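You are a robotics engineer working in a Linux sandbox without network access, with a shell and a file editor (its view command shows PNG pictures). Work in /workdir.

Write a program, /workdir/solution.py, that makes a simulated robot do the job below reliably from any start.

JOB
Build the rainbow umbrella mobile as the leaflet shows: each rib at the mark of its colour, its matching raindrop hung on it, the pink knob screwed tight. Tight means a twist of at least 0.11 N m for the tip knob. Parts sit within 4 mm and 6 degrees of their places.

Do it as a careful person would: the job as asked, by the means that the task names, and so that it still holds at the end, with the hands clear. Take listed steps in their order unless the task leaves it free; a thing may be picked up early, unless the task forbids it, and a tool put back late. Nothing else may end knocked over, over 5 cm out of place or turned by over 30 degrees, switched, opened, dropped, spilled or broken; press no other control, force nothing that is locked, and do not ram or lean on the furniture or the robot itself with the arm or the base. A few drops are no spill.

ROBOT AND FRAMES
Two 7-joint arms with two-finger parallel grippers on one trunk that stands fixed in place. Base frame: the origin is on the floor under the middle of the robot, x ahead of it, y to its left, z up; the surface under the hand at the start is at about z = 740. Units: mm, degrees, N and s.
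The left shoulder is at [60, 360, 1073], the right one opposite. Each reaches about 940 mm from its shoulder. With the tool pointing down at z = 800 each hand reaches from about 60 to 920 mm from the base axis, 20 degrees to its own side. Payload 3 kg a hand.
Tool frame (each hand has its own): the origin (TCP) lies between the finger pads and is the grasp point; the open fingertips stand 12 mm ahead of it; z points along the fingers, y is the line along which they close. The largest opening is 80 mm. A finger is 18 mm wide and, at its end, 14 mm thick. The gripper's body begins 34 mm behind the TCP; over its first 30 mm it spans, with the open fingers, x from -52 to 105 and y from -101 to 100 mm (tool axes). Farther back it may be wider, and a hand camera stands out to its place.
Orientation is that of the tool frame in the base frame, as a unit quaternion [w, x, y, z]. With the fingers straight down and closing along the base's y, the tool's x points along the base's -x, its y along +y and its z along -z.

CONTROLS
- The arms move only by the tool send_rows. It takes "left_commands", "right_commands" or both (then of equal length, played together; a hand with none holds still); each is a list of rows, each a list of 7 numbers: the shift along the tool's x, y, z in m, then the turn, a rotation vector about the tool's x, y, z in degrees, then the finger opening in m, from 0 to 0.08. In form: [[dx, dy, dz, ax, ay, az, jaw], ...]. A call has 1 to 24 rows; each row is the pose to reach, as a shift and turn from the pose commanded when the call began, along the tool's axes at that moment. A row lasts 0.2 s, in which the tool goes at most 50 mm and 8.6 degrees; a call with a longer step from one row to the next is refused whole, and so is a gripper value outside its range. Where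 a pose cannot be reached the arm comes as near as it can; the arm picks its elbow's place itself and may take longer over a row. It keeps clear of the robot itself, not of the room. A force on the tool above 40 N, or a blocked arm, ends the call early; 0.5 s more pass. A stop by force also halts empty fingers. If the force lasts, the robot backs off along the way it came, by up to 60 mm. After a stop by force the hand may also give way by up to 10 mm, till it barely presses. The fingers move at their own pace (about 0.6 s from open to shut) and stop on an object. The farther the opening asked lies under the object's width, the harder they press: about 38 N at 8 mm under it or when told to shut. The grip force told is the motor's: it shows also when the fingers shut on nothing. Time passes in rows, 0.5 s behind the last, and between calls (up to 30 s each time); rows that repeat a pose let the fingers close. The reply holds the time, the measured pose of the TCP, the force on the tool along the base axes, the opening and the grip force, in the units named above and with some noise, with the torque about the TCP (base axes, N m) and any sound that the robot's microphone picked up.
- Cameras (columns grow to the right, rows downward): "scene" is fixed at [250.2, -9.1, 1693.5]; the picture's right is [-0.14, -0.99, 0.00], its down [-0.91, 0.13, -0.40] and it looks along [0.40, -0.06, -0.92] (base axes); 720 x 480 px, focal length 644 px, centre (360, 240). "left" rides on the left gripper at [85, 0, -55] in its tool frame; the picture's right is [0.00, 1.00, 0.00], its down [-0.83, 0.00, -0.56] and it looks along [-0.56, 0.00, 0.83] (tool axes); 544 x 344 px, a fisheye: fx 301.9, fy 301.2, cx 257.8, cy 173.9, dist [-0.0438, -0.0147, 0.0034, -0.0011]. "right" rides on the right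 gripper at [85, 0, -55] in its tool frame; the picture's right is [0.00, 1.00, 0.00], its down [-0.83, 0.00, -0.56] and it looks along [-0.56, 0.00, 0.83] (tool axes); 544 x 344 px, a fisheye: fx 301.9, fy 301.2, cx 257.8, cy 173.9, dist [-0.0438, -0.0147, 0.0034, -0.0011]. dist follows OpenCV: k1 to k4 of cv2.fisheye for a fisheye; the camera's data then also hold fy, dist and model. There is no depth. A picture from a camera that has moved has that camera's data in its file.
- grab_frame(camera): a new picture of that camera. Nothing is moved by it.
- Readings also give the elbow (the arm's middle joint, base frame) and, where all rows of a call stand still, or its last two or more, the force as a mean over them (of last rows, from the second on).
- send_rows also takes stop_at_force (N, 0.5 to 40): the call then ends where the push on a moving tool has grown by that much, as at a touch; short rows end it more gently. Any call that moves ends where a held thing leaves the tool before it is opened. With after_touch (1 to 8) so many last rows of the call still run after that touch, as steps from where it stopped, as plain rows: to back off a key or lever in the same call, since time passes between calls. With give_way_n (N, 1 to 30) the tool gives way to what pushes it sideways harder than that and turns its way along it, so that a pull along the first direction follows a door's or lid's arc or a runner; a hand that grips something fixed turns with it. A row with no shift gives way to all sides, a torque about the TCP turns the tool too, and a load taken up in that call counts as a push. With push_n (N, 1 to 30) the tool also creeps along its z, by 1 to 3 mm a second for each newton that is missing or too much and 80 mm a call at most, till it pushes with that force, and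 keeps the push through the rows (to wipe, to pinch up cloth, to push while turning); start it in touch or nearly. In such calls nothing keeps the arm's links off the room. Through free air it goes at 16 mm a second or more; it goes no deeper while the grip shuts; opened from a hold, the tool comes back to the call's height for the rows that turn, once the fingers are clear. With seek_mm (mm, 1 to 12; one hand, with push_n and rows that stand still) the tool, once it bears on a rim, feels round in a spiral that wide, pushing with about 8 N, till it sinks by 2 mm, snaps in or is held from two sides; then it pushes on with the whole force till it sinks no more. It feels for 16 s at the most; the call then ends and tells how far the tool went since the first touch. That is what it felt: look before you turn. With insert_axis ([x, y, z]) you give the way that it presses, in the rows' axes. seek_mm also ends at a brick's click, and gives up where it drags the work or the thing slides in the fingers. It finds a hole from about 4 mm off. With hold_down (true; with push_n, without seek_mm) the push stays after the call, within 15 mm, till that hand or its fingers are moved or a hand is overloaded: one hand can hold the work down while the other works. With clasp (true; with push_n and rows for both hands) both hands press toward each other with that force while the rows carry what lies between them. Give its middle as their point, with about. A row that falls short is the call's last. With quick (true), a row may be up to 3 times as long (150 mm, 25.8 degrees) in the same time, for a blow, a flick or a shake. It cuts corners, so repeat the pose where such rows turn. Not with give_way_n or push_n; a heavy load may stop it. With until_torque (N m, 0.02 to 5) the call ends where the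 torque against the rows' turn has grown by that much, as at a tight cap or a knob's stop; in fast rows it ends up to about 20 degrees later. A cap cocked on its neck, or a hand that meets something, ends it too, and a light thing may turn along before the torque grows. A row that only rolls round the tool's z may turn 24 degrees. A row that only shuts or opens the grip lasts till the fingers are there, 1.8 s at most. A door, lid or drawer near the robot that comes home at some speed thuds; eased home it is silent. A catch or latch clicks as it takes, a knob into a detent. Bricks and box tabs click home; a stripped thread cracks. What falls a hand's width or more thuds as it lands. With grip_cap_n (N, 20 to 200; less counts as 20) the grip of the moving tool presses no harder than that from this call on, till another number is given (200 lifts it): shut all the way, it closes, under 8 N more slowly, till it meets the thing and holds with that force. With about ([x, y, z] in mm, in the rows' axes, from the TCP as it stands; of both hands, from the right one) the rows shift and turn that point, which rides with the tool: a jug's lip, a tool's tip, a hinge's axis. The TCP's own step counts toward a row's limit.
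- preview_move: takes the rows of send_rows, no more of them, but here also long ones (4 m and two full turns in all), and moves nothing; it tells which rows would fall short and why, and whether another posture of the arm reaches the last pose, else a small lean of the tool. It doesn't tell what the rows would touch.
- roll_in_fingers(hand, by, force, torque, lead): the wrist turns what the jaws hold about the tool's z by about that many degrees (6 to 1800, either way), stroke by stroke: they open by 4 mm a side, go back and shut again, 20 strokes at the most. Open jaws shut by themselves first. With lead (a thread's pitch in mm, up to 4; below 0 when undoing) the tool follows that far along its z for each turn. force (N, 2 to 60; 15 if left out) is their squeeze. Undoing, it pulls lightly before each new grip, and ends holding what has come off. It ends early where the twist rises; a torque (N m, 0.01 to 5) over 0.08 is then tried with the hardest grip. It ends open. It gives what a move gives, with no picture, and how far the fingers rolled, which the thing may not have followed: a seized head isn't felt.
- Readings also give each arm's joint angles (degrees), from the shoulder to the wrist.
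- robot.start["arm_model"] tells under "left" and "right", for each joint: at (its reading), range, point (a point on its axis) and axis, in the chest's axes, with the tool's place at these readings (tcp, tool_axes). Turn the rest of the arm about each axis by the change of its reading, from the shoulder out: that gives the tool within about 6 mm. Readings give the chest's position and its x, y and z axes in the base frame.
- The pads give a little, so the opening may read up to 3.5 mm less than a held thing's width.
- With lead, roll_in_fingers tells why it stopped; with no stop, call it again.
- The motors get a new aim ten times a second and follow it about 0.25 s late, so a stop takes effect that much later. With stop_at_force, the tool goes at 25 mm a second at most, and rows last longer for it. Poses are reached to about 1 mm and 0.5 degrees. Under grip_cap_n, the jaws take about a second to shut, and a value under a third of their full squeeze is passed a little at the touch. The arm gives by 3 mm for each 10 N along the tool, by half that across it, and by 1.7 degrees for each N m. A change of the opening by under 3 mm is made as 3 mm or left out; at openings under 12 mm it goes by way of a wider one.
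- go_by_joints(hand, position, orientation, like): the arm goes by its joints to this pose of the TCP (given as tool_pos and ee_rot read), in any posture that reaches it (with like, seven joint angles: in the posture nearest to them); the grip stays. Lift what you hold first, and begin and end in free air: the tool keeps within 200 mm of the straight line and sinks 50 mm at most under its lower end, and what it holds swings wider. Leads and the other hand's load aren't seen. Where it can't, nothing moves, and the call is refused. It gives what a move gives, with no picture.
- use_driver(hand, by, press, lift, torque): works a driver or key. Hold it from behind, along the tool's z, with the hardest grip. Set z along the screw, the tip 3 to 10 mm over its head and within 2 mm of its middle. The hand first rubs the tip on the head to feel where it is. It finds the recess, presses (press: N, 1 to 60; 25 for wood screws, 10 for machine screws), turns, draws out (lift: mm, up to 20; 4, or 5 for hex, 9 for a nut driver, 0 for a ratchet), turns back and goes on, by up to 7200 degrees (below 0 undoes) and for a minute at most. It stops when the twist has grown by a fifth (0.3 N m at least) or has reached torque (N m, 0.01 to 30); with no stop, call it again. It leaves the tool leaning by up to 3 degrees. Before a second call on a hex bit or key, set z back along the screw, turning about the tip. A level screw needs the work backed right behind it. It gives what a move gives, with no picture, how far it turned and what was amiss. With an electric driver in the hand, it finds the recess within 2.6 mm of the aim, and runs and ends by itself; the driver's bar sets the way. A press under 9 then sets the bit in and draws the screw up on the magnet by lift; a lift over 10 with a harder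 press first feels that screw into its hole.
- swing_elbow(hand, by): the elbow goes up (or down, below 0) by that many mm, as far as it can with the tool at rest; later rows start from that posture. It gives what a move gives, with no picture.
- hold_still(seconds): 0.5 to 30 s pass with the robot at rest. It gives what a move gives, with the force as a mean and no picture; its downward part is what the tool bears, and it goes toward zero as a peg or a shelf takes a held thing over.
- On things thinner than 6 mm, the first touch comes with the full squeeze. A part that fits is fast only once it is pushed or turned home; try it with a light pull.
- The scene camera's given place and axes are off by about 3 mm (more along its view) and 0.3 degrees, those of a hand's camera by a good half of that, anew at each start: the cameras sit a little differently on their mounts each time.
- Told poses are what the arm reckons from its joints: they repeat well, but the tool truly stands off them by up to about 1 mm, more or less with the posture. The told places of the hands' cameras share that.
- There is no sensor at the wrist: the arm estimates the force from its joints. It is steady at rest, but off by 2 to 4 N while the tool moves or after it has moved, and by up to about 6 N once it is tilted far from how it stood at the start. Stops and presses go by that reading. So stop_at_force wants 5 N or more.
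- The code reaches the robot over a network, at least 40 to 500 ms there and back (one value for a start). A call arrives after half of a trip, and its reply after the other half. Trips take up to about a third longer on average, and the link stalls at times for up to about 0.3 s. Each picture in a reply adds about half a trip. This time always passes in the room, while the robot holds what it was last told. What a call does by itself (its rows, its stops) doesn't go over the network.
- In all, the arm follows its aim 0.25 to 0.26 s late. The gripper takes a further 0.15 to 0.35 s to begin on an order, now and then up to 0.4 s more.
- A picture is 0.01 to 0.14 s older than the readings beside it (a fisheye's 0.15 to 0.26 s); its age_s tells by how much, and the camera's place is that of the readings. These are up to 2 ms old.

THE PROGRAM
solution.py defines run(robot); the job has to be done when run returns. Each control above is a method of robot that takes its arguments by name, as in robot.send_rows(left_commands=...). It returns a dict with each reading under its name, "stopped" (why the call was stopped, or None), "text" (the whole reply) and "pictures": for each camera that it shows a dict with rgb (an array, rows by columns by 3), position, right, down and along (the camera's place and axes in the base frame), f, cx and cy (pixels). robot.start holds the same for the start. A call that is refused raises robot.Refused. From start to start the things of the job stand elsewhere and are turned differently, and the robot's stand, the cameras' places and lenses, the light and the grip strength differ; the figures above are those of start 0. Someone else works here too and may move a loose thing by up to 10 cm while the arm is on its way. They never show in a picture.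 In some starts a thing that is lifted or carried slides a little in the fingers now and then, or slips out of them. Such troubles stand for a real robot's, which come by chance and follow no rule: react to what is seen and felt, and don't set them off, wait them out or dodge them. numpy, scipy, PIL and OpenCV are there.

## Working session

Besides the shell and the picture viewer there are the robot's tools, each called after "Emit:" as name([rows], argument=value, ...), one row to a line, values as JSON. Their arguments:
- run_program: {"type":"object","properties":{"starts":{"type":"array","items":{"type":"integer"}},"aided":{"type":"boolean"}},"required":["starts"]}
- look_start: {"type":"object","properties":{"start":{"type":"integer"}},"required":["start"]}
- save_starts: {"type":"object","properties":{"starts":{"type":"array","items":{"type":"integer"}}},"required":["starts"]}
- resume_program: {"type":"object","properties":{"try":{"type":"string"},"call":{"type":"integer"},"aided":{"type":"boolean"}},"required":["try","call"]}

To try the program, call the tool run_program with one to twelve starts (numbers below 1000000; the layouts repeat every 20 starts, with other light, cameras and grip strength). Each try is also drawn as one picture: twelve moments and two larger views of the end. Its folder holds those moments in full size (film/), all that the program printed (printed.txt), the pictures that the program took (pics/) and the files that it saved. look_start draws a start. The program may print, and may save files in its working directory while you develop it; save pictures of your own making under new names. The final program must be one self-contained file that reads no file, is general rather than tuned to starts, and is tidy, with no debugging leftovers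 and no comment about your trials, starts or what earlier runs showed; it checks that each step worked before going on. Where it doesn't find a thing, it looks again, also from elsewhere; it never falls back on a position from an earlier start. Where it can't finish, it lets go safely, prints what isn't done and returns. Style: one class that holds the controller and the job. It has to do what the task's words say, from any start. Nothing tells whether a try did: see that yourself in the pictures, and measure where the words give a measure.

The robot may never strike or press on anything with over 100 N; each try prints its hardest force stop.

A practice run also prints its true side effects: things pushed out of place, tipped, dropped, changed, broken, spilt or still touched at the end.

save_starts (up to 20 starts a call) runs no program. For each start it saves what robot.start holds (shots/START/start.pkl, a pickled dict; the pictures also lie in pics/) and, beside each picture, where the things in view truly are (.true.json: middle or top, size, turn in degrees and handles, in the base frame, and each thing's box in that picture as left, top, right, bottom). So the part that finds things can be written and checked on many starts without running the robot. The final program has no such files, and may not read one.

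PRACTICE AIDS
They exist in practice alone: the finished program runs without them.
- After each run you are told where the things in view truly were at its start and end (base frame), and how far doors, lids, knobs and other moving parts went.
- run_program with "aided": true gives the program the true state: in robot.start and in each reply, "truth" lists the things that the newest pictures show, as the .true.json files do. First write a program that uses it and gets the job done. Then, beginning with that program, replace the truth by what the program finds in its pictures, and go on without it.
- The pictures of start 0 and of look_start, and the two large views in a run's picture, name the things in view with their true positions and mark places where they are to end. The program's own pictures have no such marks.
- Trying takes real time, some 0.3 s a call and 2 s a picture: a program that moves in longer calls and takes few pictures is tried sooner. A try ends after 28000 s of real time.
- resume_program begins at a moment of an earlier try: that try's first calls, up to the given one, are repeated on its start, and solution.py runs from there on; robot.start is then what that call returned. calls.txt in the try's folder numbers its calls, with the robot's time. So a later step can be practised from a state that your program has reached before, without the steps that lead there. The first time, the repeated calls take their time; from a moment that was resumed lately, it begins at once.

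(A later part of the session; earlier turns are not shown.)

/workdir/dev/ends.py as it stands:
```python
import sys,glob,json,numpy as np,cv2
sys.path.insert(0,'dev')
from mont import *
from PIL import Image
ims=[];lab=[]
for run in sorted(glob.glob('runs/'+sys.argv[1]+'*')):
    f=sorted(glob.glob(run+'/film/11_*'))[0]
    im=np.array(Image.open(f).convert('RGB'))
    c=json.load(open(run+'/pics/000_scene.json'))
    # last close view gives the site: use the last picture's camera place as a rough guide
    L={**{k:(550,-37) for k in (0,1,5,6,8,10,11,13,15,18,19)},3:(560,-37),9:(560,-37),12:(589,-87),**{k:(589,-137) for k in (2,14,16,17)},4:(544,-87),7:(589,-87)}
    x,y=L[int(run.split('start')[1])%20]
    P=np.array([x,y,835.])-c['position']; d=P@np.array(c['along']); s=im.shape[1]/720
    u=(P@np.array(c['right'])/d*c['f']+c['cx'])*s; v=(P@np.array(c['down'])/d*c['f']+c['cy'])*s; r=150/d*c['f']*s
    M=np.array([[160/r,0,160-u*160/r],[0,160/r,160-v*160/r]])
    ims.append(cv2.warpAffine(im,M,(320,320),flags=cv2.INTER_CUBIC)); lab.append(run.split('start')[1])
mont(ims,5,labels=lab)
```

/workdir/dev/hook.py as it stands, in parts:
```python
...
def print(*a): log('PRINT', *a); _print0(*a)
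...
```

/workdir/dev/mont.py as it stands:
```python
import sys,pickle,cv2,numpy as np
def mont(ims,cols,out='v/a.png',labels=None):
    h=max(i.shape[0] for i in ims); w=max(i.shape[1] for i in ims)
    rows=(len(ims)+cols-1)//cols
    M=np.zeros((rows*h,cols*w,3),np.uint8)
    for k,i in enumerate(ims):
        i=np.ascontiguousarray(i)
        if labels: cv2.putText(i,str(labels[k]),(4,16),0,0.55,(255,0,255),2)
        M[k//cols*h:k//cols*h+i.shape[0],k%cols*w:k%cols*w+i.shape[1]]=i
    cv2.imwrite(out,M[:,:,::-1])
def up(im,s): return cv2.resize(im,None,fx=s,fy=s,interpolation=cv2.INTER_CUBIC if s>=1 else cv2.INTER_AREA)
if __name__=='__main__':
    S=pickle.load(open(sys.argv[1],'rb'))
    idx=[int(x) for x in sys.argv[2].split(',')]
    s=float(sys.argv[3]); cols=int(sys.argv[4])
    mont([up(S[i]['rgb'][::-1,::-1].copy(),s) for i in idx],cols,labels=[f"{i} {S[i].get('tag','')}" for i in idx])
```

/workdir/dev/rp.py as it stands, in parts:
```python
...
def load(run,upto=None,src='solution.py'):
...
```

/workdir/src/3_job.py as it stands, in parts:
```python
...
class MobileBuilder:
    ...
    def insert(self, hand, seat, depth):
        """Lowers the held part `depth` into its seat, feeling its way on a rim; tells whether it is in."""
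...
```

Emit:
run_program(starts=[810,811,812,813,814,815,816,817,818,819])

```text
start 810: the program ran to its end; ended at 896 s after 429 calls; force stops 0; side effects: none; picture: runs/065_start810/film.png
truly, at the start (base frame, mm): mobile stand middle [548.0, -39.0, 824.0], turned -90.0 degrees; umbrella rib middle [495.0, 183.0, 779.0], turned 90.0 degrees; raindrop pendant middle [600.0, -287.0, 784.0], turned -90.0 degrees; umbrella rib middle [600.0, 183.0, 779.0], turned 90.0 degrees; raindrop pendant middle [664.0, -287.0, 784.0], turned -90.0 degrees; umbrella rib middle [705.0, 183.0, 779.0], turned 90.0 degrees; raindrop pendant middle [504.0, -223.0, 784.0], turned -90.0 degrees; umbrella rib middle [565.0, 183.0, 779.0], turned 90.0 degrees; raindrop pendant middle [568.0, -223.0, 784.0], turned -90.0 degrees; umbrella rib middle [670.0, 183.0, 779.0], turned 90.0 degrees; raindrop pendant middle [632.0, -223.0, 784.0], turned -90.0 degrees; umbrella rib middle [530.0, 183.0, 779.0], turned 90.0 degrees; raindrop pendant middle [696.0, -223.0, 784.0], turned -90.0 degrees; umbrella rib middle [635.0, 183.0, 779.0], turned 90.0 degrees; raindrop pendant middle [536.0, -287.0, 784.0], turned -90.0 degrees; crown ring middle [717.0, -6.0, 746.0], turned 170.0 degrees
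truly, at the end (base frame, mm): mobile stand middle [554.0, -45.0, 824.0], turned 174.0 degrees; umbrella rib middle [575.0, -103.0, 850.0], turned -69.0 degrees; raindrop pendant middle [590.0, -142.0, 821.0], turned -158.0 degrees; umbrella rib middle [613.0, -65.0, 850.0], turned -19.0 degrees; raindrop pendant middle [652.0, -78.0, 821.0], turned -110.0 degrees; umbrella rib middle [606.0, -11.0, 850.0], turned 33.0 degrees; raindrop pendant middle [641.0, 12.0, 821.0], turned -56.0 degrees; umbrella rib middle [560.0, 17.0, 850.0], turned 84.0 degrees; raindrop pendant middle [564.0, 59.0, 821.0], turned 176.0 degrees; umbrella rib middle [509.0, -1.0, 850.0], turned 136.0 degrees; raindrop pendant middle [480.0, 27.0, 821.0], turned -133.0 degrees; umbrella rib middle [492.0, -52.0, 850.0], turned -173.0 degrees; raindrop pendant middle [451.0, -57.0, 821.0], turned -81.0 degrees; umbrella rib middle [522.0, -98.0, 849.0], turned -121.0 degrees; raindrop pendant middle [500.0, -134.0, 821.0], turned -29.0 degrees; crown ring middle [553.0, -45.0, 892.0], turned 160.0 degrees

start 811: the program ran to its end; ended at 1824 s after 755 calls; force stops 0; side effects: none; picture: runs/065_start811/film.png
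truly, at the start (base frame, mm): mobile stand middle [556.0, -75.0, 824.0], turned 172.0 degrees; umbrella rib middle [495.0, 183.0, 779.0], turned 90.0 degrees; raindrop pendant middle [600.0, -287.0, 784.0], turned -90.0 degrees; umbrella rib middle [600.0, 183.0, 779.0], turned 90.0 degrees; raindrop pendant middle [664.0, -287.0, 784.0], turned -90.0 degrees; umbrella rib middle [705.0, 183.0, 779.0], turned 90.0 degrees; raindrop pendant middle [504.0, -223.0, 784.0], turned -90.0 degrees; umbrella rib middle [565.0, 183.0, 779.0], turned 90.0 degrees; raindrop pendant middle [568.0, -223.0, 784.0], turned -90.0 degrees; umbrella rib middle [670.0, 183.0, 779.0], turned 90.0 degrees; raindrop pendant middle [632.0, -223.0, 784.0], turned -90.0 degrees; umbrella rib middle [530.0, 183.0, 779.0], turned 90.0 degrees; raindrop pendant middle [696.0, -223.0, 784.0], turned -90.0 degrees; umbrella rib middle [635.0, 183.0, 779.0], turned 90.0 degrees; raindrop pendant middle [536.0, -287.0, 784.0], turned -90.0 degrees; crown ring middle [627.0, 65.0, 746.0], turned -19.0 degrees
truly, at the end (base frame, mm): mobile stand middle [552.0, -37.0, 824.0], turned 10.0 degrees; umbrella rib middle [515.0, 13.0, 850.0], turned 126.0 degrees; raindrop pendant middle [491.0, 47.0, 821.0], turned 39.0 degrees; umbrella rib middle [490.0, -34.0, 850.0], turned 177.0 degrees; raindrop pendant middle [448.0, -32.0, 821.0], turned -93.0 degrees; umbrella rib middle [511.0, -83.0, 850.0], turned -131.0 degrees; raindrop pendant middle [484.0, -115.0, 821.0], turned -41.0 degrees; umbrella rib middle [563.0, -98.0, 850.0], turned -80.0 degrees; raindrop pendant middle [571.0, -139.0, 821.0], turned 10.0 degrees; umbrella rib middle [607.0, -66.0, 850.0], turned -27.0 degrees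; raindrop pendant middle [644.0, -84.0, 821.0], turned -116.0 degrees; umbrella rib middle [609.0, -12.0, 849.0], turned 24.0 degrees; raindrop pendant middle [647.0, 4.0, 821.0], turned -66.0 degrees; umbrella rib middle [569.0, 23.0, 849.0], turned 74.0 degrees; raindrop pendant middle [580.0, 63.0, 821.0], turned -13.0 degrees; crown ring middle [553.0, -37.0, 892.0], turned -153.0 degrees
red raindrop: the red raindrop has slipped out
red raindrop: the stand was in the way of the red raindrop
red raindrop: the red raindrop has slipped out
red raindrop: there is no way to take the red raindrop
red raindrop: there is no way to take the red raindrop
red raindrop: there is no way to take the red raindrop
green raindrop: the green raindrop has slipped out
green raindrop: the stand was in the way of the green raindrop
red raindrop: there is no way to take the red raindrop
red raindrop: the red raindrop is not between the fingers
red raindrop: the stand was in the way of the red raindrop
red raindrop: the stand was in the way of the red raindrop
red raindrop: the red raindrop hangs askew

start 812: the program ran to its end; ended at 2160 s after 1151 calls; force stops 0; side effects: mobile rib yellow on the floor; picture: runs/065_start812/film.png
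truly, at the start (base frame, mm): mobile stand middle [712.0, -132.0, 824.0], turned 129.0 degrees; umbrella rib middle [545.0, 133.0, 779.0], turned 90.0 degrees; raindrop pendant middle [650.0, -337.0, 784.0], turned -90.0 degrees; umbrella rib middle [650.0, 133.0, 779.0], turned 90.0 degrees; raindrop pendant middle [714.0, -337.0, 784.0], turned -90.0 degrees; umbrella rib middle [755.0, 133.0, 779.0], turned 90.0 degrees; raindrop pendant middle [554.0, -273.0, 784.0], turned -90.0 degrees; umbrella rib middle [615.0, 133.0, 779.0], turned 90.0 degrees; raindrop pendant middle [618.0, -273.0, 784.0], turned -90.0 degrees; umbrella rib middle [720.0, 133.0, 779.0], turned 90.0 degrees; raindrop pendant middle [682.0, -273.0, 784.0], turned -90.0 degrees; umbrella rib middle [580.0, 133.0, 779.0], turned 90.0 degrees; raindrop pendant middle [746.0, -273.0, 784.0], turned -90.0 degrees; umbrella rib middle [685.0, 133.0, 779.0], turned 90.0 degrees; raindrop pendant middle [586.0, -337.0, 784.0], turned -90.0 degrees; crown ring middle [687.0, 16.0, 746.0], turned 177.0 degrees
truly, at the end (base frame, mm): mobile stand middle [592.0, -83.0, 824.0], turned 129.0 degrees; umbrella rib middle [566.0, -140.0, 849.0], turned -115.0 degrees; raindrop pendant middle [650.0, -337.0, 784.0], turned -90.0 degrees; umbrella rib middle [620.0, -139.0, 849.0], turned -63.0 degrees; raindrop pendant middle [714.0, -337.0, 784.0], turned -90.0 degrees; umbrella rib middle [274.0, 100.0, 2.0], turned -123.0 degrees; raindrop pendant middle [554.0, -273.0, 784.0], turned -90.0 degrees; umbrella rib middle [641.0, -44.0, 849.0], turned 39.0 degrees; raindrop pendant middle [618.0, -273.0, 784.0], turned -90.0 degrees; umbrella rib middle [591.0, -21.0, 849.0], turned 91.0 degrees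; raindrop pendant middle [682.0, -273.0, 784.0], turned -90.0 degrees; umbrella rib middle [543.0, -45.0, 849.0], turned 142.0 degrees; raindrop pendant middle [746.0, -273.0, 784.0], turned -90.0 degrees; umbrella rib middle [532.0, -99.0, 849.0], turned -166.0 degrees; raindrop pendant middle [586.0, -337.0, 784.0], turned -90.0 degrees; crown ring middle [711.0, -427.0, 746.0], turned -163.0 degrees
yellow rib: the yellow rib has slipped out
yellow rib: the yellow rib was not found
yellow rib: the yellow rib was not found
yellow rib: the yellow rib was not found
yellow rib: the yellow rib was not found
yellow rib: the yellow rib was not found
yellow rib: the yellow rib was not found
yellow rib: the yellow rib was not found
green rib: the green rib did not go in
yellow rib: the yellow rib was not found
yellow rib: the yellow rib was not found
yellow rib: the yellow rib was not found
yellow rib: the yellow rib was not found
yellow rib: the yellow rib was not found
yellow rib: the yellow rib was not found
yellow rib: the yellow rib was not found
yellow rib: the yellow rib was not found
yellow rib: the yellow rib was not found
yellow rib: the yellow rib was not found
yellow rib: the yellow rib was not found
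yellow rib: the yellow rib was not found
yellow rib: the yellow rib was not found
yellow rib: the yellow rib was not found
yellow rib: the yellow rib was not found
yellow rib: the yellow rib was not found
yellow rib: the yellow rib was not found
yellow rib: the yellow rib was not found
yellow rib: the yellow rib was not found
yellow rib: the yellow rib was not found
yellow rib: the yellow rib was not found
yellow rib: the yellow rib was not found
yellow rib: the yellow rib was not found
yellow rib: the yellow rib was not found
yellow rib: the yellow rib was not found
yellow rib: the yellow rib was not found
yellow rib: the yellow rib was not found
yellow rib: the yellow rib was not found
yellow rib: the yellow rib was not found
yellow rib: the yellow rib was not found
yellow rib: the yellow rib was not found
yellow rib: the yellow rib was not found
not done: mount rib (yellow rib)
not done: put ring (ring)
not done: start knob (knob)
not done: tighten knob (knob)
not done: hang raindrop (red raindrop, orange raindrop, yellow raindrop, green raindrop, teal raindrop, blue raindrop, purple raindrop)
not done: inspect (mobile)

start 813: the program ran to its end; ended at 1004 s after 462 calls; force stops 0; side effects: none; picture: runs/065_start813/film.png
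truly, at the start (base frame, mm): mobile stand middle [628.0, -20.0, 824.0], turned -137.0 degrees; umbrella rib middle [495.0, 183.0, 779.0], turned 90.0 degrees; raindrop pendant middle [600.0, -287.0, 784.0], turned -90.0 degrees; umbrella rib middle [600.0, 183.0, 779.0], turned 90.0 degrees; raindrop pendant middle [664.0, -287.0, 784.0], turned -90.0 degrees; umbrella rib middle [705.0, 183.0, 779.0], turned 90.0 degrees; raindrop pendant middle [504.0, -223.0, 784.0], turned -90.0 degrees; umbrella rib middle [565.0, 183.0, 779.0], turned 90.0 degrees; raindrop pendant middle [568.0, -223.0, 784.0], turned -90.0 degrees; umbrella rib middle [670.0, 183.0, 779.0], turned 90.0 degrees; raindrop pendant middle [632.0, -223.0, 784.0], turned -90.0 degrees; umbrella rib middle [530.0, 183.0, 779.0], turned 90.0 degrees; raindrop pendant middle [696.0, -223.0, 784.0], turned -90.0 degrees; umbrella rib middle [635.0, 183.0, 779.0], turned 90.0 degrees; raindrop pendant middle [536.0, -287.0, 784.0], turned -90.0 degrees; crown ring middle [469.0, -105.0, 746.0], turned 127.0 degrees
truly, at the end (base frame, mm): mobile stand middle [551.0, -42.0, 824.0], turned 150.0 degrees; umbrella rib middle [547.0, -103.0, 850.0], turned -94.0 degrees; raindrop pendant middle [544.0, -144.0, 821.0], turned 173.0 degrees; umbrella rib middle [597.0, -84.0, 850.0], turned -43.0 degrees; raindrop pendant middle [628.0, -112.0, 821.0], turned -133.0 degrees; umbrella rib middle [613.0, -32.0, 850.0], turned 9.0 degrees; raindrop pendant middle [653.0, -26.0, 821.0], turned -81.0 degrees; umbrella rib middle [583.0, 12.0, 850.0], turned 60.0 degrees; raindrop pendant middle [603.0, 49.0, 821.0], turned -29.0 degrees; umbrella rib middle [529.0, 16.0, 850.0], turned 111.0 degrees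; raindrop pendant middle [514.0, 56.0, 821.0], turned -157.0 degrees; umbrella rib middle [492.0, -23.0, 850.0], turned 162.0 degrees; raindrop pendant middle [452.0, -10.0, 821.0], turned -107.0 degrees; umbrella rib middle [500.0, -77.0, 849.0], turned -146.0 degrees; raindrop pendant middle [466.0, -100.0, 821.0], turned -54.0 degrees; crown ring middle [552.0, -41.0, 892.0], turned 77.0 degrees

start 814: the program ran to its end; ended at 999 s after 429 calls; force stops 0; side effects: none; picture: runs/065_start814/film.png
truly, at the start (base frame, mm): mobile stand middle [689.0, -94.0, 824.0], turned -5.0 degrees; umbrella rib middle [545.0, 83.0, 779.0], turned 90.0 degrees; raindrop pendant middle [650.0, -387.0, 784.0], turned -90.0 degrees; umbrella rib middle [650.0, 83.0, 779.0], turned 90.0 degrees; raindrop pendant middle [714.0, -387.0, 784.0], turned -90.0 degrees; umbrella rib middle [755.0, 83.0, 779.0], turned 90.0 degrees; raindrop pendant middle [554.0, -323.0, 784.0], turned -90.0 degrees; umbrella rib middle [615.0, 83.0, 779.0], turned 90.0 degrees; raindrop pendant middle [618.0, -323.0, 784.0], turned -90.0 degrees; umbrella rib middle [720.0, 83.0, 779.0], turned 90.0 degrees; raindrop pendant middle [682.0, -323.0, 784.0], turned -90.0 degrees; umbrella rib middle [580.0, 83.0, 779.0], turned 90.0 degrees; raindrop pendant middle [746.0, -323.0, 784.0], turned -90.0 degrees; umbrella rib middle [685.0, 83.0, 779.0], turned 90.0 degrees; raindrop pendant middle [586.0, -387.0, 784.0], turned -90.0 degrees; crown ring middle [802.0, -105.0, 746.0], turned 159.0 degrees
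truly, at the end (base frame, mm): mobile stand middle [592.0, -148.0, 824.0], turned -138.0 degrees; umbrella rib middle [650.0, -171.0, 850.0], turned -21.0 degrees; raindrop pendant middle [689.0, -186.0, 821.0], turned -113.0 degrees; umbrella rib middle [647.0, -118.0, 850.0], turned 29.0 degrees; raindrop pendant middle [683.0, -97.0, 821.0], turned -60.0 degrees; umbrella rib middle [604.0, -87.0, 850.0], turned 79.0 degrees; raindrop pendant middle [611.0, -49.0, 821.0], turned 172.0 degrees; umbrella rib middle [551.0, -102.0, 850.0], turned 132.0 degrees; raindrop pendant middle [523.0, -71.0, 821.0], turned -135.0 degrees; umbrella rib middle [530.0, -152.0, 850.0], turned -176.0 degrees; raindrop pendant middle [490.0, -155.0, 821.0], turned -84.0 degrees; umbrella rib middle [557.0, -199.0, 850.0], turned -125.0 degrees; raindrop pendant middle [533.0, -233.0, 821.0], turned -33.0 degrees; umbrella rib middle [610.0, -208.0, 849.0], turned -73.0 degrees; raindrop pendant middle [622.0, -247.0, 821.0], turned -165.0 degrees; crown ring middle [592.0, -149.0, 892.0], turned 149.0 degrees

start 815: the program ran to its end; ended at 1080 s after 435 calls; force stops 0; side effects: none; picture: runs/065_start815/film.png
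truly, at the start (base frame, mm): mobile stand middle [657.0, -74.0, 824.0], turned 6.0 degrees; umbrella rib middle [495.0, 183.0, 779.0], turned 90.0 degrees; raindrop pendant middle [600.0, -287.0, 784.0], turned -90.0 degrees; umbrella rib middle [600.0, 183.0, 779.0], turned 90.0 degrees; raindrop pendant middle [664.0, -287.0, 784.0], turned -90.0 degrees; umbrella rib middle [705.0, 183.0, 779.0], turned 90.0 degrees; raindrop pendant middle [504.0, -223.0, 784.0], turned -90.0 degrees; umbrella rib middle [565.0, 183.0, 779.0], turned 90.0 degrees; raindrop pendant middle [568.0, -223.0, 784.0], turned -90.0 degrees; umbrella rib middle [670.0, 183.0, 779.0], turned 90.0 degrees; raindrop pendant middle [632.0, -223.0, 784.0], turned -90.0 degrees; umbrella rib middle [530.0, 183.0, 779.0], turned 90.0 degrees; raindrop pendant middle [696.0, -223.0, 784.0], turned -90.0 degrees; umbrella rib middle [635.0, 183.0, 779.0], turned 90.0 degrees; raindrop pendant middle [536.0, -287.0, 784.0], turned -90.0 degrees; crown ring middle [538.0, -47.0, 746.0], turned -62.0 degrees
truly, at the end (base frame, mm): mobile stand middle [560.0, -42.0, 824.0], turned -112.0 degrees; umbrella rib middle [622.0, -38.0, 850.0], turned 4.0 degrees; raindrop pendant middle [663.0, -35.0, 821.0], turned -89.0 degrees; umbrella rib middle [595.0, 9.0, 850.0], turned 56.0 degrees; raindrop pendant middle [618.0, 44.0, 821.0], turned -34.0 degrees; umbrella rib middle [543.0, 17.0, 850.0], turned 105.0 degrees; raindrop pendant middle [532.0, 56.0, 821.0], turned -164.0 degrees; umbrella rib middle [502.0, -19.0, 850.0], turned 158.0 degrees; raindrop pendant middle [464.0, -3.0, 821.0], turned -109.0 degrees; umbrella rib middle [506.0, -73.0, 850.0], turned -151.0 degrees; raindrop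 pendant middle [470.0, -93.0, 821.0], turned -61.0 degrees; umbrella rib middle [550.0, -104.0, 849.0], turned -99.0 degrees; raindrop pendant middle [544.0, -145.0, 821.0], turned -8.0 degrees; umbrella rib middle [602.0, -88.0, 849.0], turned -47.0 degrees; raindrop pendant middle [631.0, -119.0, 821.0], turned -137.0 degrees; crown ring middle [560.0, -43.0, 892.0], turned 175.0 degrees

start 816: the program ran to its end; ended at 1062 s after 458 calls; force stops 0; side effects: none; picture: runs/065_start816/film.png
truly, at the start (base frame, mm): mobile stand middle [754.0, -96.0, 824.0], turned -39.0 degrees; umbrella rib middle [545.0, 83.0, 779.0], turned 90.0 degrees; raindrop pendant middle [650.0, -387.0, 784.0], turned -90.0 degrees; umbrella rib middle [650.0, 83.0, 779.0], turned 90.0 degrees; raindrop pendant middle [714.0, -387.0, 784.0], turned -90.0 degrees; umbrella rib middle [755.0, 83.0, 779.0], turned 90.0 degrees; raindrop pendant middle [554.0, -323.0, 784.0], turned -90.0 degrees; umbrella rib middle [615.0, 83.0, 779.0], turned 90.0 degrees; raindrop pendant middle [618.0, -323.0, 784.0], turned -90.0 degrees; umbrella rib middle [720.0, 83.0, 779.0], turned 90.0 degrees; raindrop pendant middle [682.0, -323.0, 784.0], turned -90.0 degrees; umbrella rib middle [580.0, 83.0, 779.0], turned 90.0 degrees; raindrop pendant middle [746.0, -323.0, 784.0], turned -90.0 degrees; umbrella rib middle [685.0, 83.0, 779.0], turned 90.0 degrees; raindrop pendant middle [586.0, -387.0, 784.0], turned -90.0 degrees; crown ring middle [484.0, 7.0, 746.0], turned 149.0 degrees
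truly, at the end (base frame, mm): mobile stand middle [594.0, -136.0, 824.0], turned -120.0 degrees; umbrella rib middle [656.0, -140.0, 850.0], turned -4.0 degrees; raindrop pendant middle [697.0, -143.0, 821.0], turned -96.0 degrees; umbrella rib middle [636.0, -90.0, 849.0], turned 47.0 degrees; raindrop pendant middle [665.0, -59.0, 821.0], turned -41.0 degrees; umbrella rib middle [584.0, -74.0, 850.0], turned 99.0 degrees; raindrop pendant middle [578.0, -33.0, 821.0], turned -171.0 degrees; umbrella rib middle [540.0, -105.0, 850.0], turned 150.0 degrees; raindrop pendant middle [504.0, -84.0, 821.0], turned -120.0 degrees; umbrella rib middle [536.0, -159.0, 850.0], turned -158.0 degrees; raindrop pendant middle [498.0, -175.0, 821.0], turned -66.0 degrees; umbrella rib middle [576.0, -195.0, 850.0], turned -107.0 degrees; raindrop pendant middle [563.0, -235.0, 821.0], turned 162.0 degrees; umbrella rib middle [629.0, -187.0, 849.0], turned -56.0 degrees; raindrop pendant middle [653.0, -221.0, 821.0], turned -142.0 degrees; crown ring middle [595.0, -136.0, 892.0], turned 99.0 degrees
red rib: the stand has been moved

start 817: the program ran to its end; ended at 1022 s after 430 calls; force stops 0; side effects: none; picture: runs/065_start817/film.png
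truly, at the start (base frame, mm): mobile stand middle [741.0, -150.0, 824.0], turned 129.0 degrees; umbrella rib middle [545.0, 83.0, 779.0], turned 90.0 degrees; raindrop pendant middle [650.0, -387.0, 784.0], turned -90.0 degrees; umbrella rib middle [650.0, 83.0, 779.0], turned 90.0 degrees; raindrop pendant middle [714.0, -387.0, 784.0], turned -90.0 degrees; umbrella rib middle [755.0, 83.0, 779.0], turned 90.0 degrees; raindrop pendant middle [554.0, -323.0, 784.0], turned -90.0 degrees; umbrella rib middle [615.0, 83.0, 779.0], turned 90.0 degrees; raindrop pendant middle [618.0, -323.0, 784.0], turned -90.0 degrees; umbrella rib middle [720.0, 83.0, 779.0], turned 90.0 degrees; raindrop pendant middle [682.0, -323.0, 784.0], turned -90.0 degrees; umbrella rib middle [580.0, 83.0, 779.0], turned 90.0 degrees; raindrop pendant middle [746.0, -323.0, 784.0], turned -90.0 degrees; umbrella rib middle [685.0, 83.0, 779.0], turned 90.0 degrees; raindrop pendant middle [586.0, -387.0, 784.0], turned -90.0 degrees; crown ring middle [567.0, -41.0, 746.0], turned 124.0 degrees
truly, at the end (base frame, mm): mobile stand middle [594.0, -141.0, 824.0], turned 64.0 degrees; umbrella rib middle [532.0, -141.0, 850.0], turned 180.0 degrees; raindrop pendant middle [491.0, -141.0, 821.0], turned -91.0 degrees; umbrella rib middle [556.0, -189.0, 850.0], turned -129.0 degrees; raindrop pendant middle [530.0, -222.0, 821.0], turned -37.0 degrees; umbrella rib middle [608.0, -201.0, 850.0], turned -77.0 degrees; raindrop pendant middle [617.0, -242.0, 821.0], turned -163.0 degrees; umbrella rib middle [650.0, -168.0, 850.0], turned -26.0 degrees; raindrop pendant middle [688.0, -186.0, 821.0], turned -115.0 degrees; umbrella rib middle [650.0, -114.0, 850.0], turned 25.0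 degrees; raindrop pendant middle [688.0, -96.0, 821.0], turned -61.0 degrees; umbrella rib middle [608.0, -80.0, 850.0], turned 77.0 degrees; raindrop pendant middle [617.0, -40.0, 821.0], turned 169.0 degrees; umbrella rib middle [555.0, -92.0, 849.0], turned 129.0 degrees; raindrop pendant middle [529.0, -60.0, 821.0], turned -138.0 degrees; crown ring middle [594.0, -141.0, 892.0], turned 102.0 degrees

start 818: the program ran to its end; ended at 938 s after 435 calls; force stops 0; side effects: none; picture: runs/065_start818/film.png
truly, at the start (base frame, mm): mobile stand middle [598.0, -37.0, 824.0], turned 115.0 degrees; umbrella rib middle [495.0, 183.0, 779.0], turned 90.0 degrees; raindrop pendant middle [600.0, -287.0, 784.0], turned -90.0 degrees; umbrella rib middle [600.0, 183.0, 779.0], turned 90.0 degrees; raindrop pendant middle [664.0, -287.0, 784.0], turned -90.0 degrees; umbrella rib middle [705.0, 183.0, 779.0], turned 90.0 degrees; raindrop pendant middle [504.0, -223.0, 784.0], turned -90.0 degrees; umbrella rib middle [565.0, 183.0, 779.0], turned 90.0 degrees; raindrop pendant middle [568.0, -223.0, 784.0], turned -90.0 degrees; umbrella rib middle [670.0, 183.0, 779.0], turned 90.0 degrees; raindrop pendant middle [632.0, -223.0, 784.0], turned -90.0 degrees; umbrella rib middle [530.0, 183.0, 779.0], turned 90.0 degrees; raindrop pendant middle [696.0, -223.0, 784.0], turned -90.0 degrees; umbrella rib middle [635.0, 183.0, 779.0], turned 90.0 degrees; raindrop pendant middle [536.0, -287.0, 784.0], turned -90.0 degrees; crown ring middle [445.0, -251.0, 746.0], turned -168.0 degrees
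truly, at the end (base frame, mm): mobile stand middle [547.0, -40.0, 824.0], turned 16.0 degrees; umbrella rib middle [506.0, 7.0, 850.0], turned 131.0 degrees; raindrop pendant middle [478.0, 38.0, 821.0], turned -139.0 degrees; umbrella rib middle [485.0, -43.0, 850.0], turned -177.0 degrees; raindrop pendant middle [443.0, -45.0, 821.0], turned -87.0 degrees; umbrella rib middle [511.0, -90.0, 850.0], turned -126.0 degrees; raindrop pendant middle [486.0, -124.0, 821.0], turned -36.0 degrees; umbrella rib middle [564.0, -100.0, 850.0], turned -74.0 degrees; raindrop pendant middle [575.0, -140.0, 821.0], turned -163.0 degrees; umbrella rib middle [604.0, -64.0, 849.0], turned -23.0 degrees; raindrop pendant middle [643.0, -80.0, 821.0], turned -113.0 degrees; umbrella rib middle [601.0, -11.0, 850.0], turned 28.0 degrees; raindrop pendant middle [638.0, 9.0, 821.0], turned -61.0 degrees; umbrella rib middle [557.0, 21.0, 849.0], turned 80.0 degrees; raindrop pendant middle [564.0, 61.0, 821.0], turned -13.0 degrees; crown ring middle [546.0, -40.0, 892.0], turned -178.0 degrees

start 819: the program ran to its end; ended at 981 s after 428 calls; force stops 0; side effects: none; picture: runs/065_start819/film.png
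truly, at the start (base frame, mm): mobile stand middle [648.0, -16.0, 824.0], turned 94.0 degrees; umbrella rib middle [495.0, 183.0, 779.0], turned 90.0 degrees; raindrop pendant middle [600.0, -287.0, 784.0], turned -90.0 degrees; umbrella rib middle [600.0, 183.0, 779.0], turned 90.0 degrees; raindrop pendant middle [664.0, -287.0, 784.0], turned -90.0 degrees; umbrella rib middle [705.0, 183.0, 779.0], turned 90.0 degrees; raindrop pendant middle [504.0, -223.0, 784.0], turned -90.0 degrees; umbrella rib middle [565.0, 183.0, 779.0], turned 90.0 degrees; raindrop pendant middle [568.0, -223.0, 784.0], turned -90.0 degrees; umbrella rib middle [670.0, 183.0, 779.0], turned 90.0 degrees; raindrop pendant middle [632.0, -223.0, 784.0], turned -90.0 degrees; umbrella rib middle [530.0, 183.0, 779.0], turned 90.0 degrees; raindrop pendant middle [696.0, -223.0, 784.0], turned -90.0 degrees; umbrella rib middle [635.0, 183.0, 779.0], turned 90.0 degrees; raindrop pendant middle [536.0, -287.0, 784.0], turned -90.0 degrees; crown ring middle [433.0, -221.0, 746.0], turned 72.0 degrees
truly, at the end (base frame, mm): mobile stand middle [551.0, -44.0, 824.0], turned -158.0 degrees; umbrella rib middle [597.0, -86.0, 850.0], turned -42.0 degrees; raindrop pendant middle [628.0, -114.0, 821.0], turned -131.0 degrees; umbrella rib middle [612.0, -34.0, 850.0], turned 10.0 degrees; raindrop pendant middle [654.0, -26.0, 821.0], turned -81.0 degrees; umbrella rib middle [581.0, 11.0, 850.0], turned 61.0 degrees; raindrop pendant middle [602.0, 47.0, 821.0], turned -27.0 degrees; umbrella rib middle [527.0, 14.0, 850.0], turned 113.0 degrees; raindrop pendant middle [511.0, 52.0, 821.0], turned -157.0 degrees; umbrella rib middle [491.0, -26.0, 850.0], turned 163.0 degrees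; raindrop pendant middle [452.0, -14.0, 821.0], turned -106.0 degrees; umbrella rib middle [500.0, -79.0, 850.0], turned -145.0 degrees; raindrop pendant middle [466.0, -103.0, 821.0], turned -55.0 degrees; umbrella rib middle [547.0, -106.0, 849.0], turned -94.0 degrees; raindrop pendant middle [544.0, -147.0, 821.0], turned 173.0 degrees; crown ring middle [551.0, -44.0, 892.0], turned -77.0 degrees
purple raindrop: the purple raindrop hangs askew
```

```bash
cd /workdir && ls runs/065_start812/film; ls runs/065_start812/pics | grep json | head -40 | tr '\n' ' '; python3 - <<'E'
import json,glob
for f in sorted(glob.glob('runs/065_start812/pics/*.json'),key=lambda f:int(f.split('/')[-1].split('_')[0]))[3:40]:
    c=json.load(open(f)); print(f.split('/')[-1],c['position'],c['along'])
E
sed -n 95,135p runs/065_start812/calls.txt | tr '\n' ';'
```

```text
00_0s.png
01_57s.png
02_110s.png
03_201s.png
04_325s.png
05_507s.png
06_744s.png
07_919s.png
08_1137s.png
09_1479s.png
10_1826s.png
11_2160s.png
000_left.json 000_right.json 000_scene.json 004_left.json 007_left.json 012_right.json 014_right.json 018_right.json 034_right.json 051_right.json 063_right.json 072_left.json 080_left.json 082_left.json 091_left.json 096_left.json 1002_left.json 1008_left.json 1010_left.json 1017_left.json 1021_left.json 1023_left.json 1025_left.json 1027_left.json 1029_left.json 1031_left.json 1036_right.json 1039_right.json 1045_left.json 1047_left.json 1049_left.json 104_left.json 1051_left.json 1053_left.json 1055_left.json 1060_right.json 1062_right.json 1068_left.json 106_left.json 1070_left.json 004_left.json [455.2, 110.8, 1114.8] [0.5616, -0.0003, -0.8274]
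007_left.json [570.4, 109.9, 1148.2] [0.1114, -0.0008, -0.9937]
012_right.json [454.3, -230.4, 1114.9] [0.5665, 0.0058, -0.8241]
014_right.json [572.2, -230.2, 1148.2] [0.1091, -0.0007, -0.994]
018_right.json [480.2, -120.6, 860.1] [0.5648, -0.0251, -0.8249]
034_right.json [665.6, -67.0, 859.5] [0.145, 0.5455, -0.8254]
051_right.json [720.6, -217.0, 980.4] [-0.0505, 0.5656, -0.8232]
063_right.json [593.6, -171.7, 993.0] [-0.034, 0.5583, -0.8289]
072_left.json [543.5, 194.8, 911.5] [0.0047, -0.5638, -0.8259]
080_left.json [535.9, -210.7, 1064.2] [0.2492, 0.4916, -0.8344]
082_left.json [535.1, -212.0, 971.7] [0.2427, 0.509, -0.8258]
091_left.json [572.7, -216.8, 989.9] [0.2485, 0.5045, -0.8269]
096_left.json [648.9, 196.1, 910.6] [0.005, -0.5628, -0.8265]
104_left.json [653.6, -206.9, 1062.6] [-0.2461, 0.5048, -0.8275]
106_left.json [653.5, -206.6, 972.5] [-0.2398, 0.5092, -0.8266]
115_left.json [683.1, -179.8, 990.4] [-0.241, 0.5095, -0.826]
123_left.json [744.7, 196.2, 911.9] [0.0735, -0.5671, -0.8204]
130_left.json [879.0, 71.4, 1020.4] [-0.5521, 0.1023, -0.8275]
132_left.json [801.0, 210.3, 1019.7] [-0.203, -0.5217, -0.8286]
134_left.json [649.0, 157.9, 1019.5] [0.4845, -0.2935, -0.8241]
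138_left.json [673.9, -0.8, 1019.1] [0.3638, 0.4296, -0.8265]
140_left.json [500.4, 60.6, 1115.3] [0.5623, -0.0019, -0.827]
142_left.json [615.8, 59.7, 1147.7] [0.1075, 0.0004, -0.9942]
147_right.json [500.7, -279.8, 1114.7] [0.562, 0.0017, -0.8272]
149_right.json [615.3, -278.9, 1148.5] [0.1106, -0.0021, -0.9938]
155_left.json [877.2, 69.2, 1019.0] [-0.5526, 0.1139, -0.8256]
158_left.json [800.7, 210.3, 1019.4] [-0.1972, -0.5292, -0.8253]
162_left.json [648.0, 158.5, 1019.4] [0.4821, -0.2932, -0.8257]
165_left.json [674.5, -0.7, 1020.2] [0.3683, 0.4262, -0.8262]
167_left.json [414.9, 155.2, 1114.1] [0.5614, -0.0016, -0.8275]
169_left.json [530.5, 154.4, 1147.8] [0.1098, 0.0046, -0.994]
174_right.json [414.9, -185.0, 1114.9] [0.5617, 0.0029, -0.8273]
176_right.json [531.5, -185.0, 1148.8] [0.106, 0.0029, -0.9944]
183_left.json [720.5, 321.6, 1020.6] [-0.5593, -0.0449, -0.8277]
185_left.json [606.3, 433.5, 1019.8] [-0.051, -0.5578, -0.8284]
187_left.json [475.1, 343.5, 1021.0] [0.5394, -0.1514, -0.8283]
189_left.json [541.7, 196.0, 1019.1] [0.2424, 0.5115, -0.8243]
95 190.8 s send_rows;96 192.0 s go_by_joints;97 193.6 s send_rows;98 193.7 s grab_frame;99 196.9 s send_rows;100 198.3 s send_rows;101 199.7 s send_rows;102 201.4 s send_rows;103 205.0 s send_rows;104 205.1 s grab_frame;105 208.2 s send_rows;106 208.2 s grab_frame;107 211.3 s send_rows;108 211.4 s grab_frame;109 214.4 s send_rows;110 215.7 s go_by_joints;111 215.8 s grab_frame;112 221.2 s send_rows;113 221.2 s grab_frame;114 223.1 s send_rows;115 223.2 s grab_frame;116 225.9 s send_rows;117 227.7 s send_rows;118 229.5 s send_rows;119 229.6 s grab_frame;120 231.5 s send_rows;121 231.6 s grab_frame;122 236.4 s send_rows;123 238.2 s send_rows;124 242.2 s send_rows;125 245.4 s send_rows;126 245.4 s grab_frame;127 249.3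 s send_rows;128 250.4 s go_by_joints;129 250.5 s grab_frame;130 253.5 s send_rows;131 254.7 s go_by_joints;132 254.8 s grab_frame;133 257.8 s send_rows;134 259.0 s go_by_joints;135 259.1 s grab_frame;
```

View /workdir/runs/065_start812/film.png

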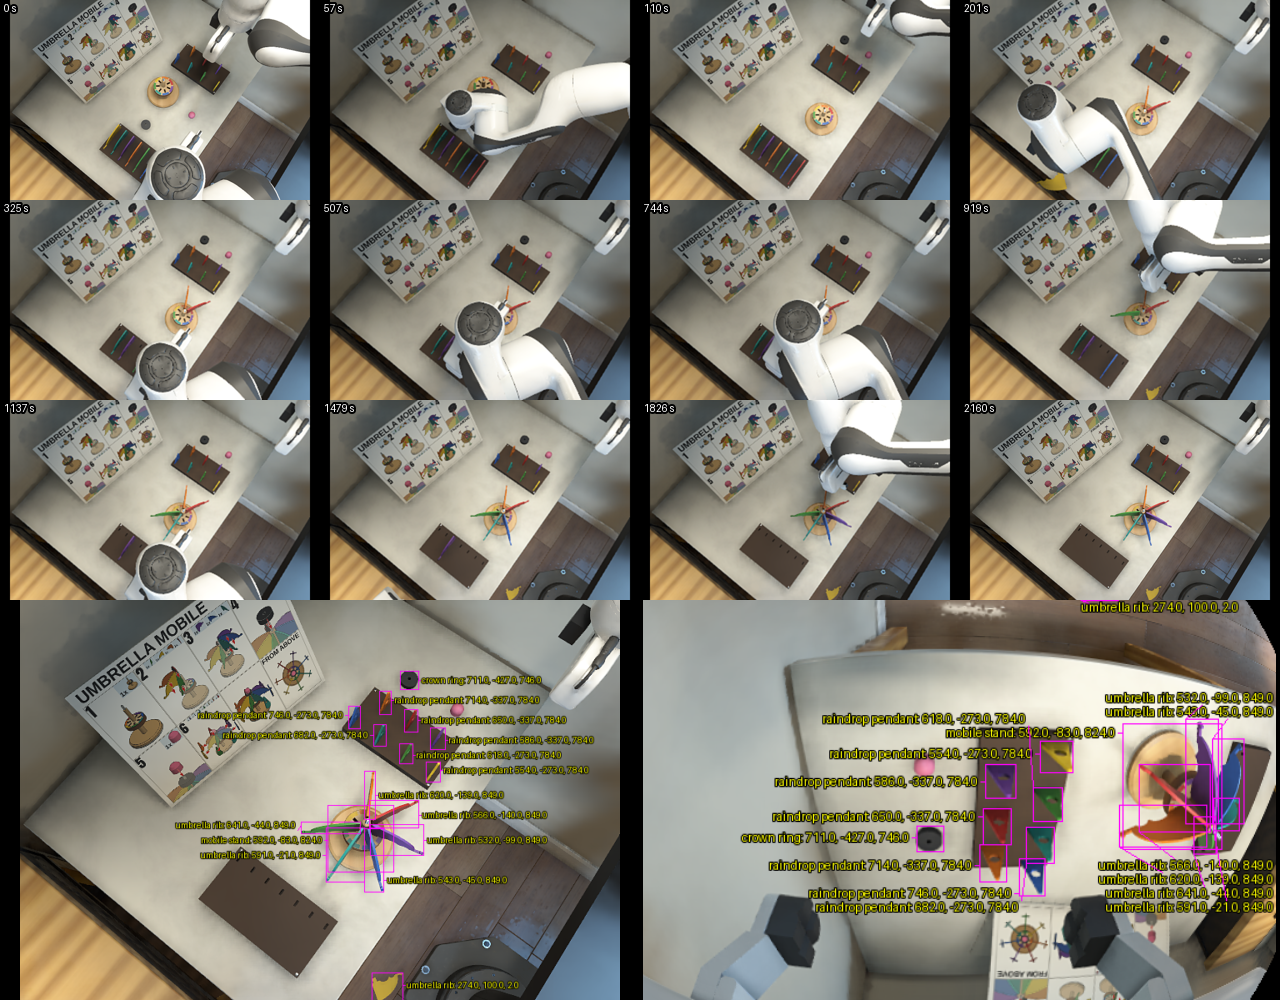

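```bash
cd /workdir && python3 - <<'E'
import sys; sys.path.insert(0,'dev')
from mont import *
from PIL import Image
R='runs/065_start812/'
ims=[np.array(Image.open(R+f).convert('RGB')) for f in ('film/03_201s.png','pics/123_left.png','pics/130_left.png','pics/134_left.png')]
ims=[ims[0]]+[i[::-1,::-1].copy() for i in ims[1:]]
mont(ims,2,labels=['201s',123,130,134])
E
sed -n 88,104p runs/065_start812/calls.txt | tr '\n' ';'
```

```text
88 179.2 s send_rows;89 181.2 s send_rows;90 182.6 s send_rows;91 182.7 s grab_frame;92 184.1 s send_rows;93 185.2 s go_by_joints;94 188.0 s send_rows;95 190.8 s send_rows;96 192.0 s go_by_joints;97 193.6 s send_rows;98 193.7 s grab_frame;99 196.9 s send_rows;100 198.3 s send_rows;101 199.7 s send_rows;102 201.4 s send_rows;103 205.0 s send_rows;104 205.1 s grab_frame;
```

View /workdir/v/a.png

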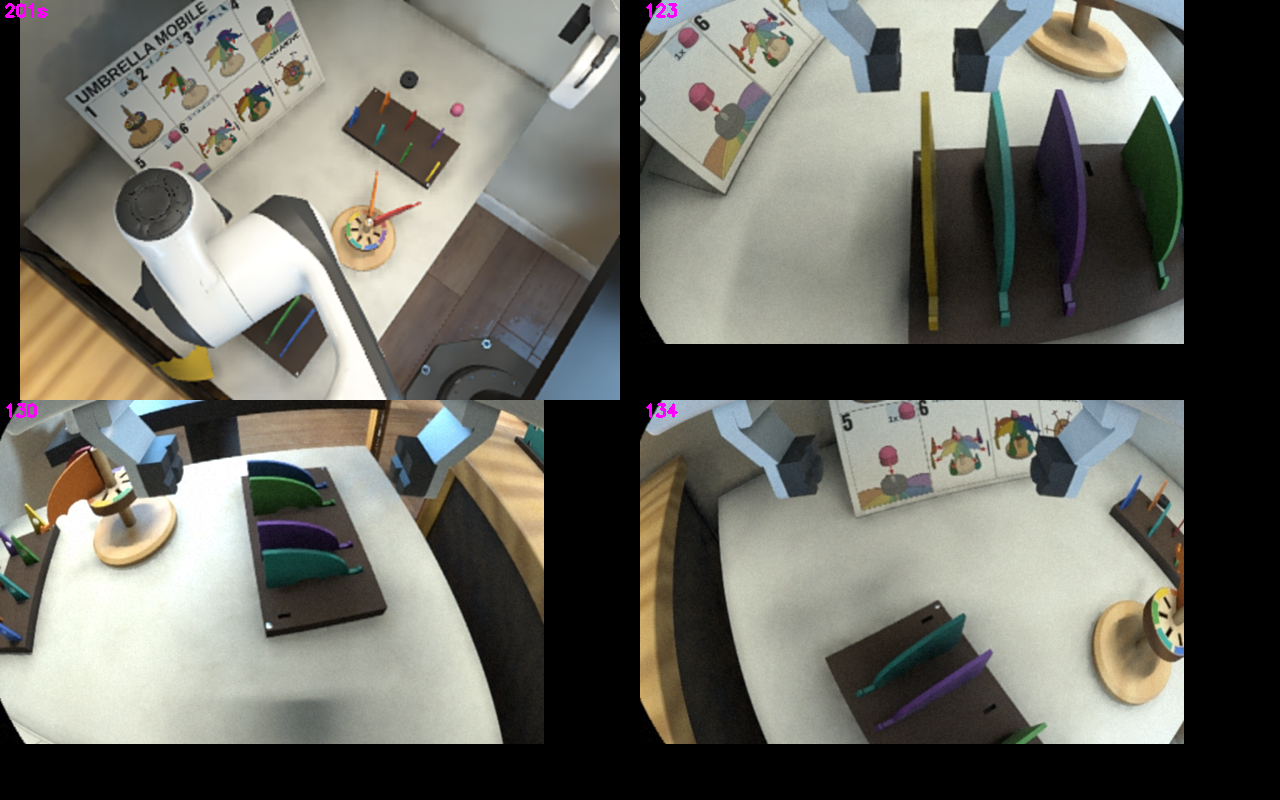

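```bash
cd /workdir && cat src/*.py | cmp - solution.py && echo same && python3 dev/ends.py 065 && ls v | head
```

```text
same
a.png
b.png
cal.pkl
```

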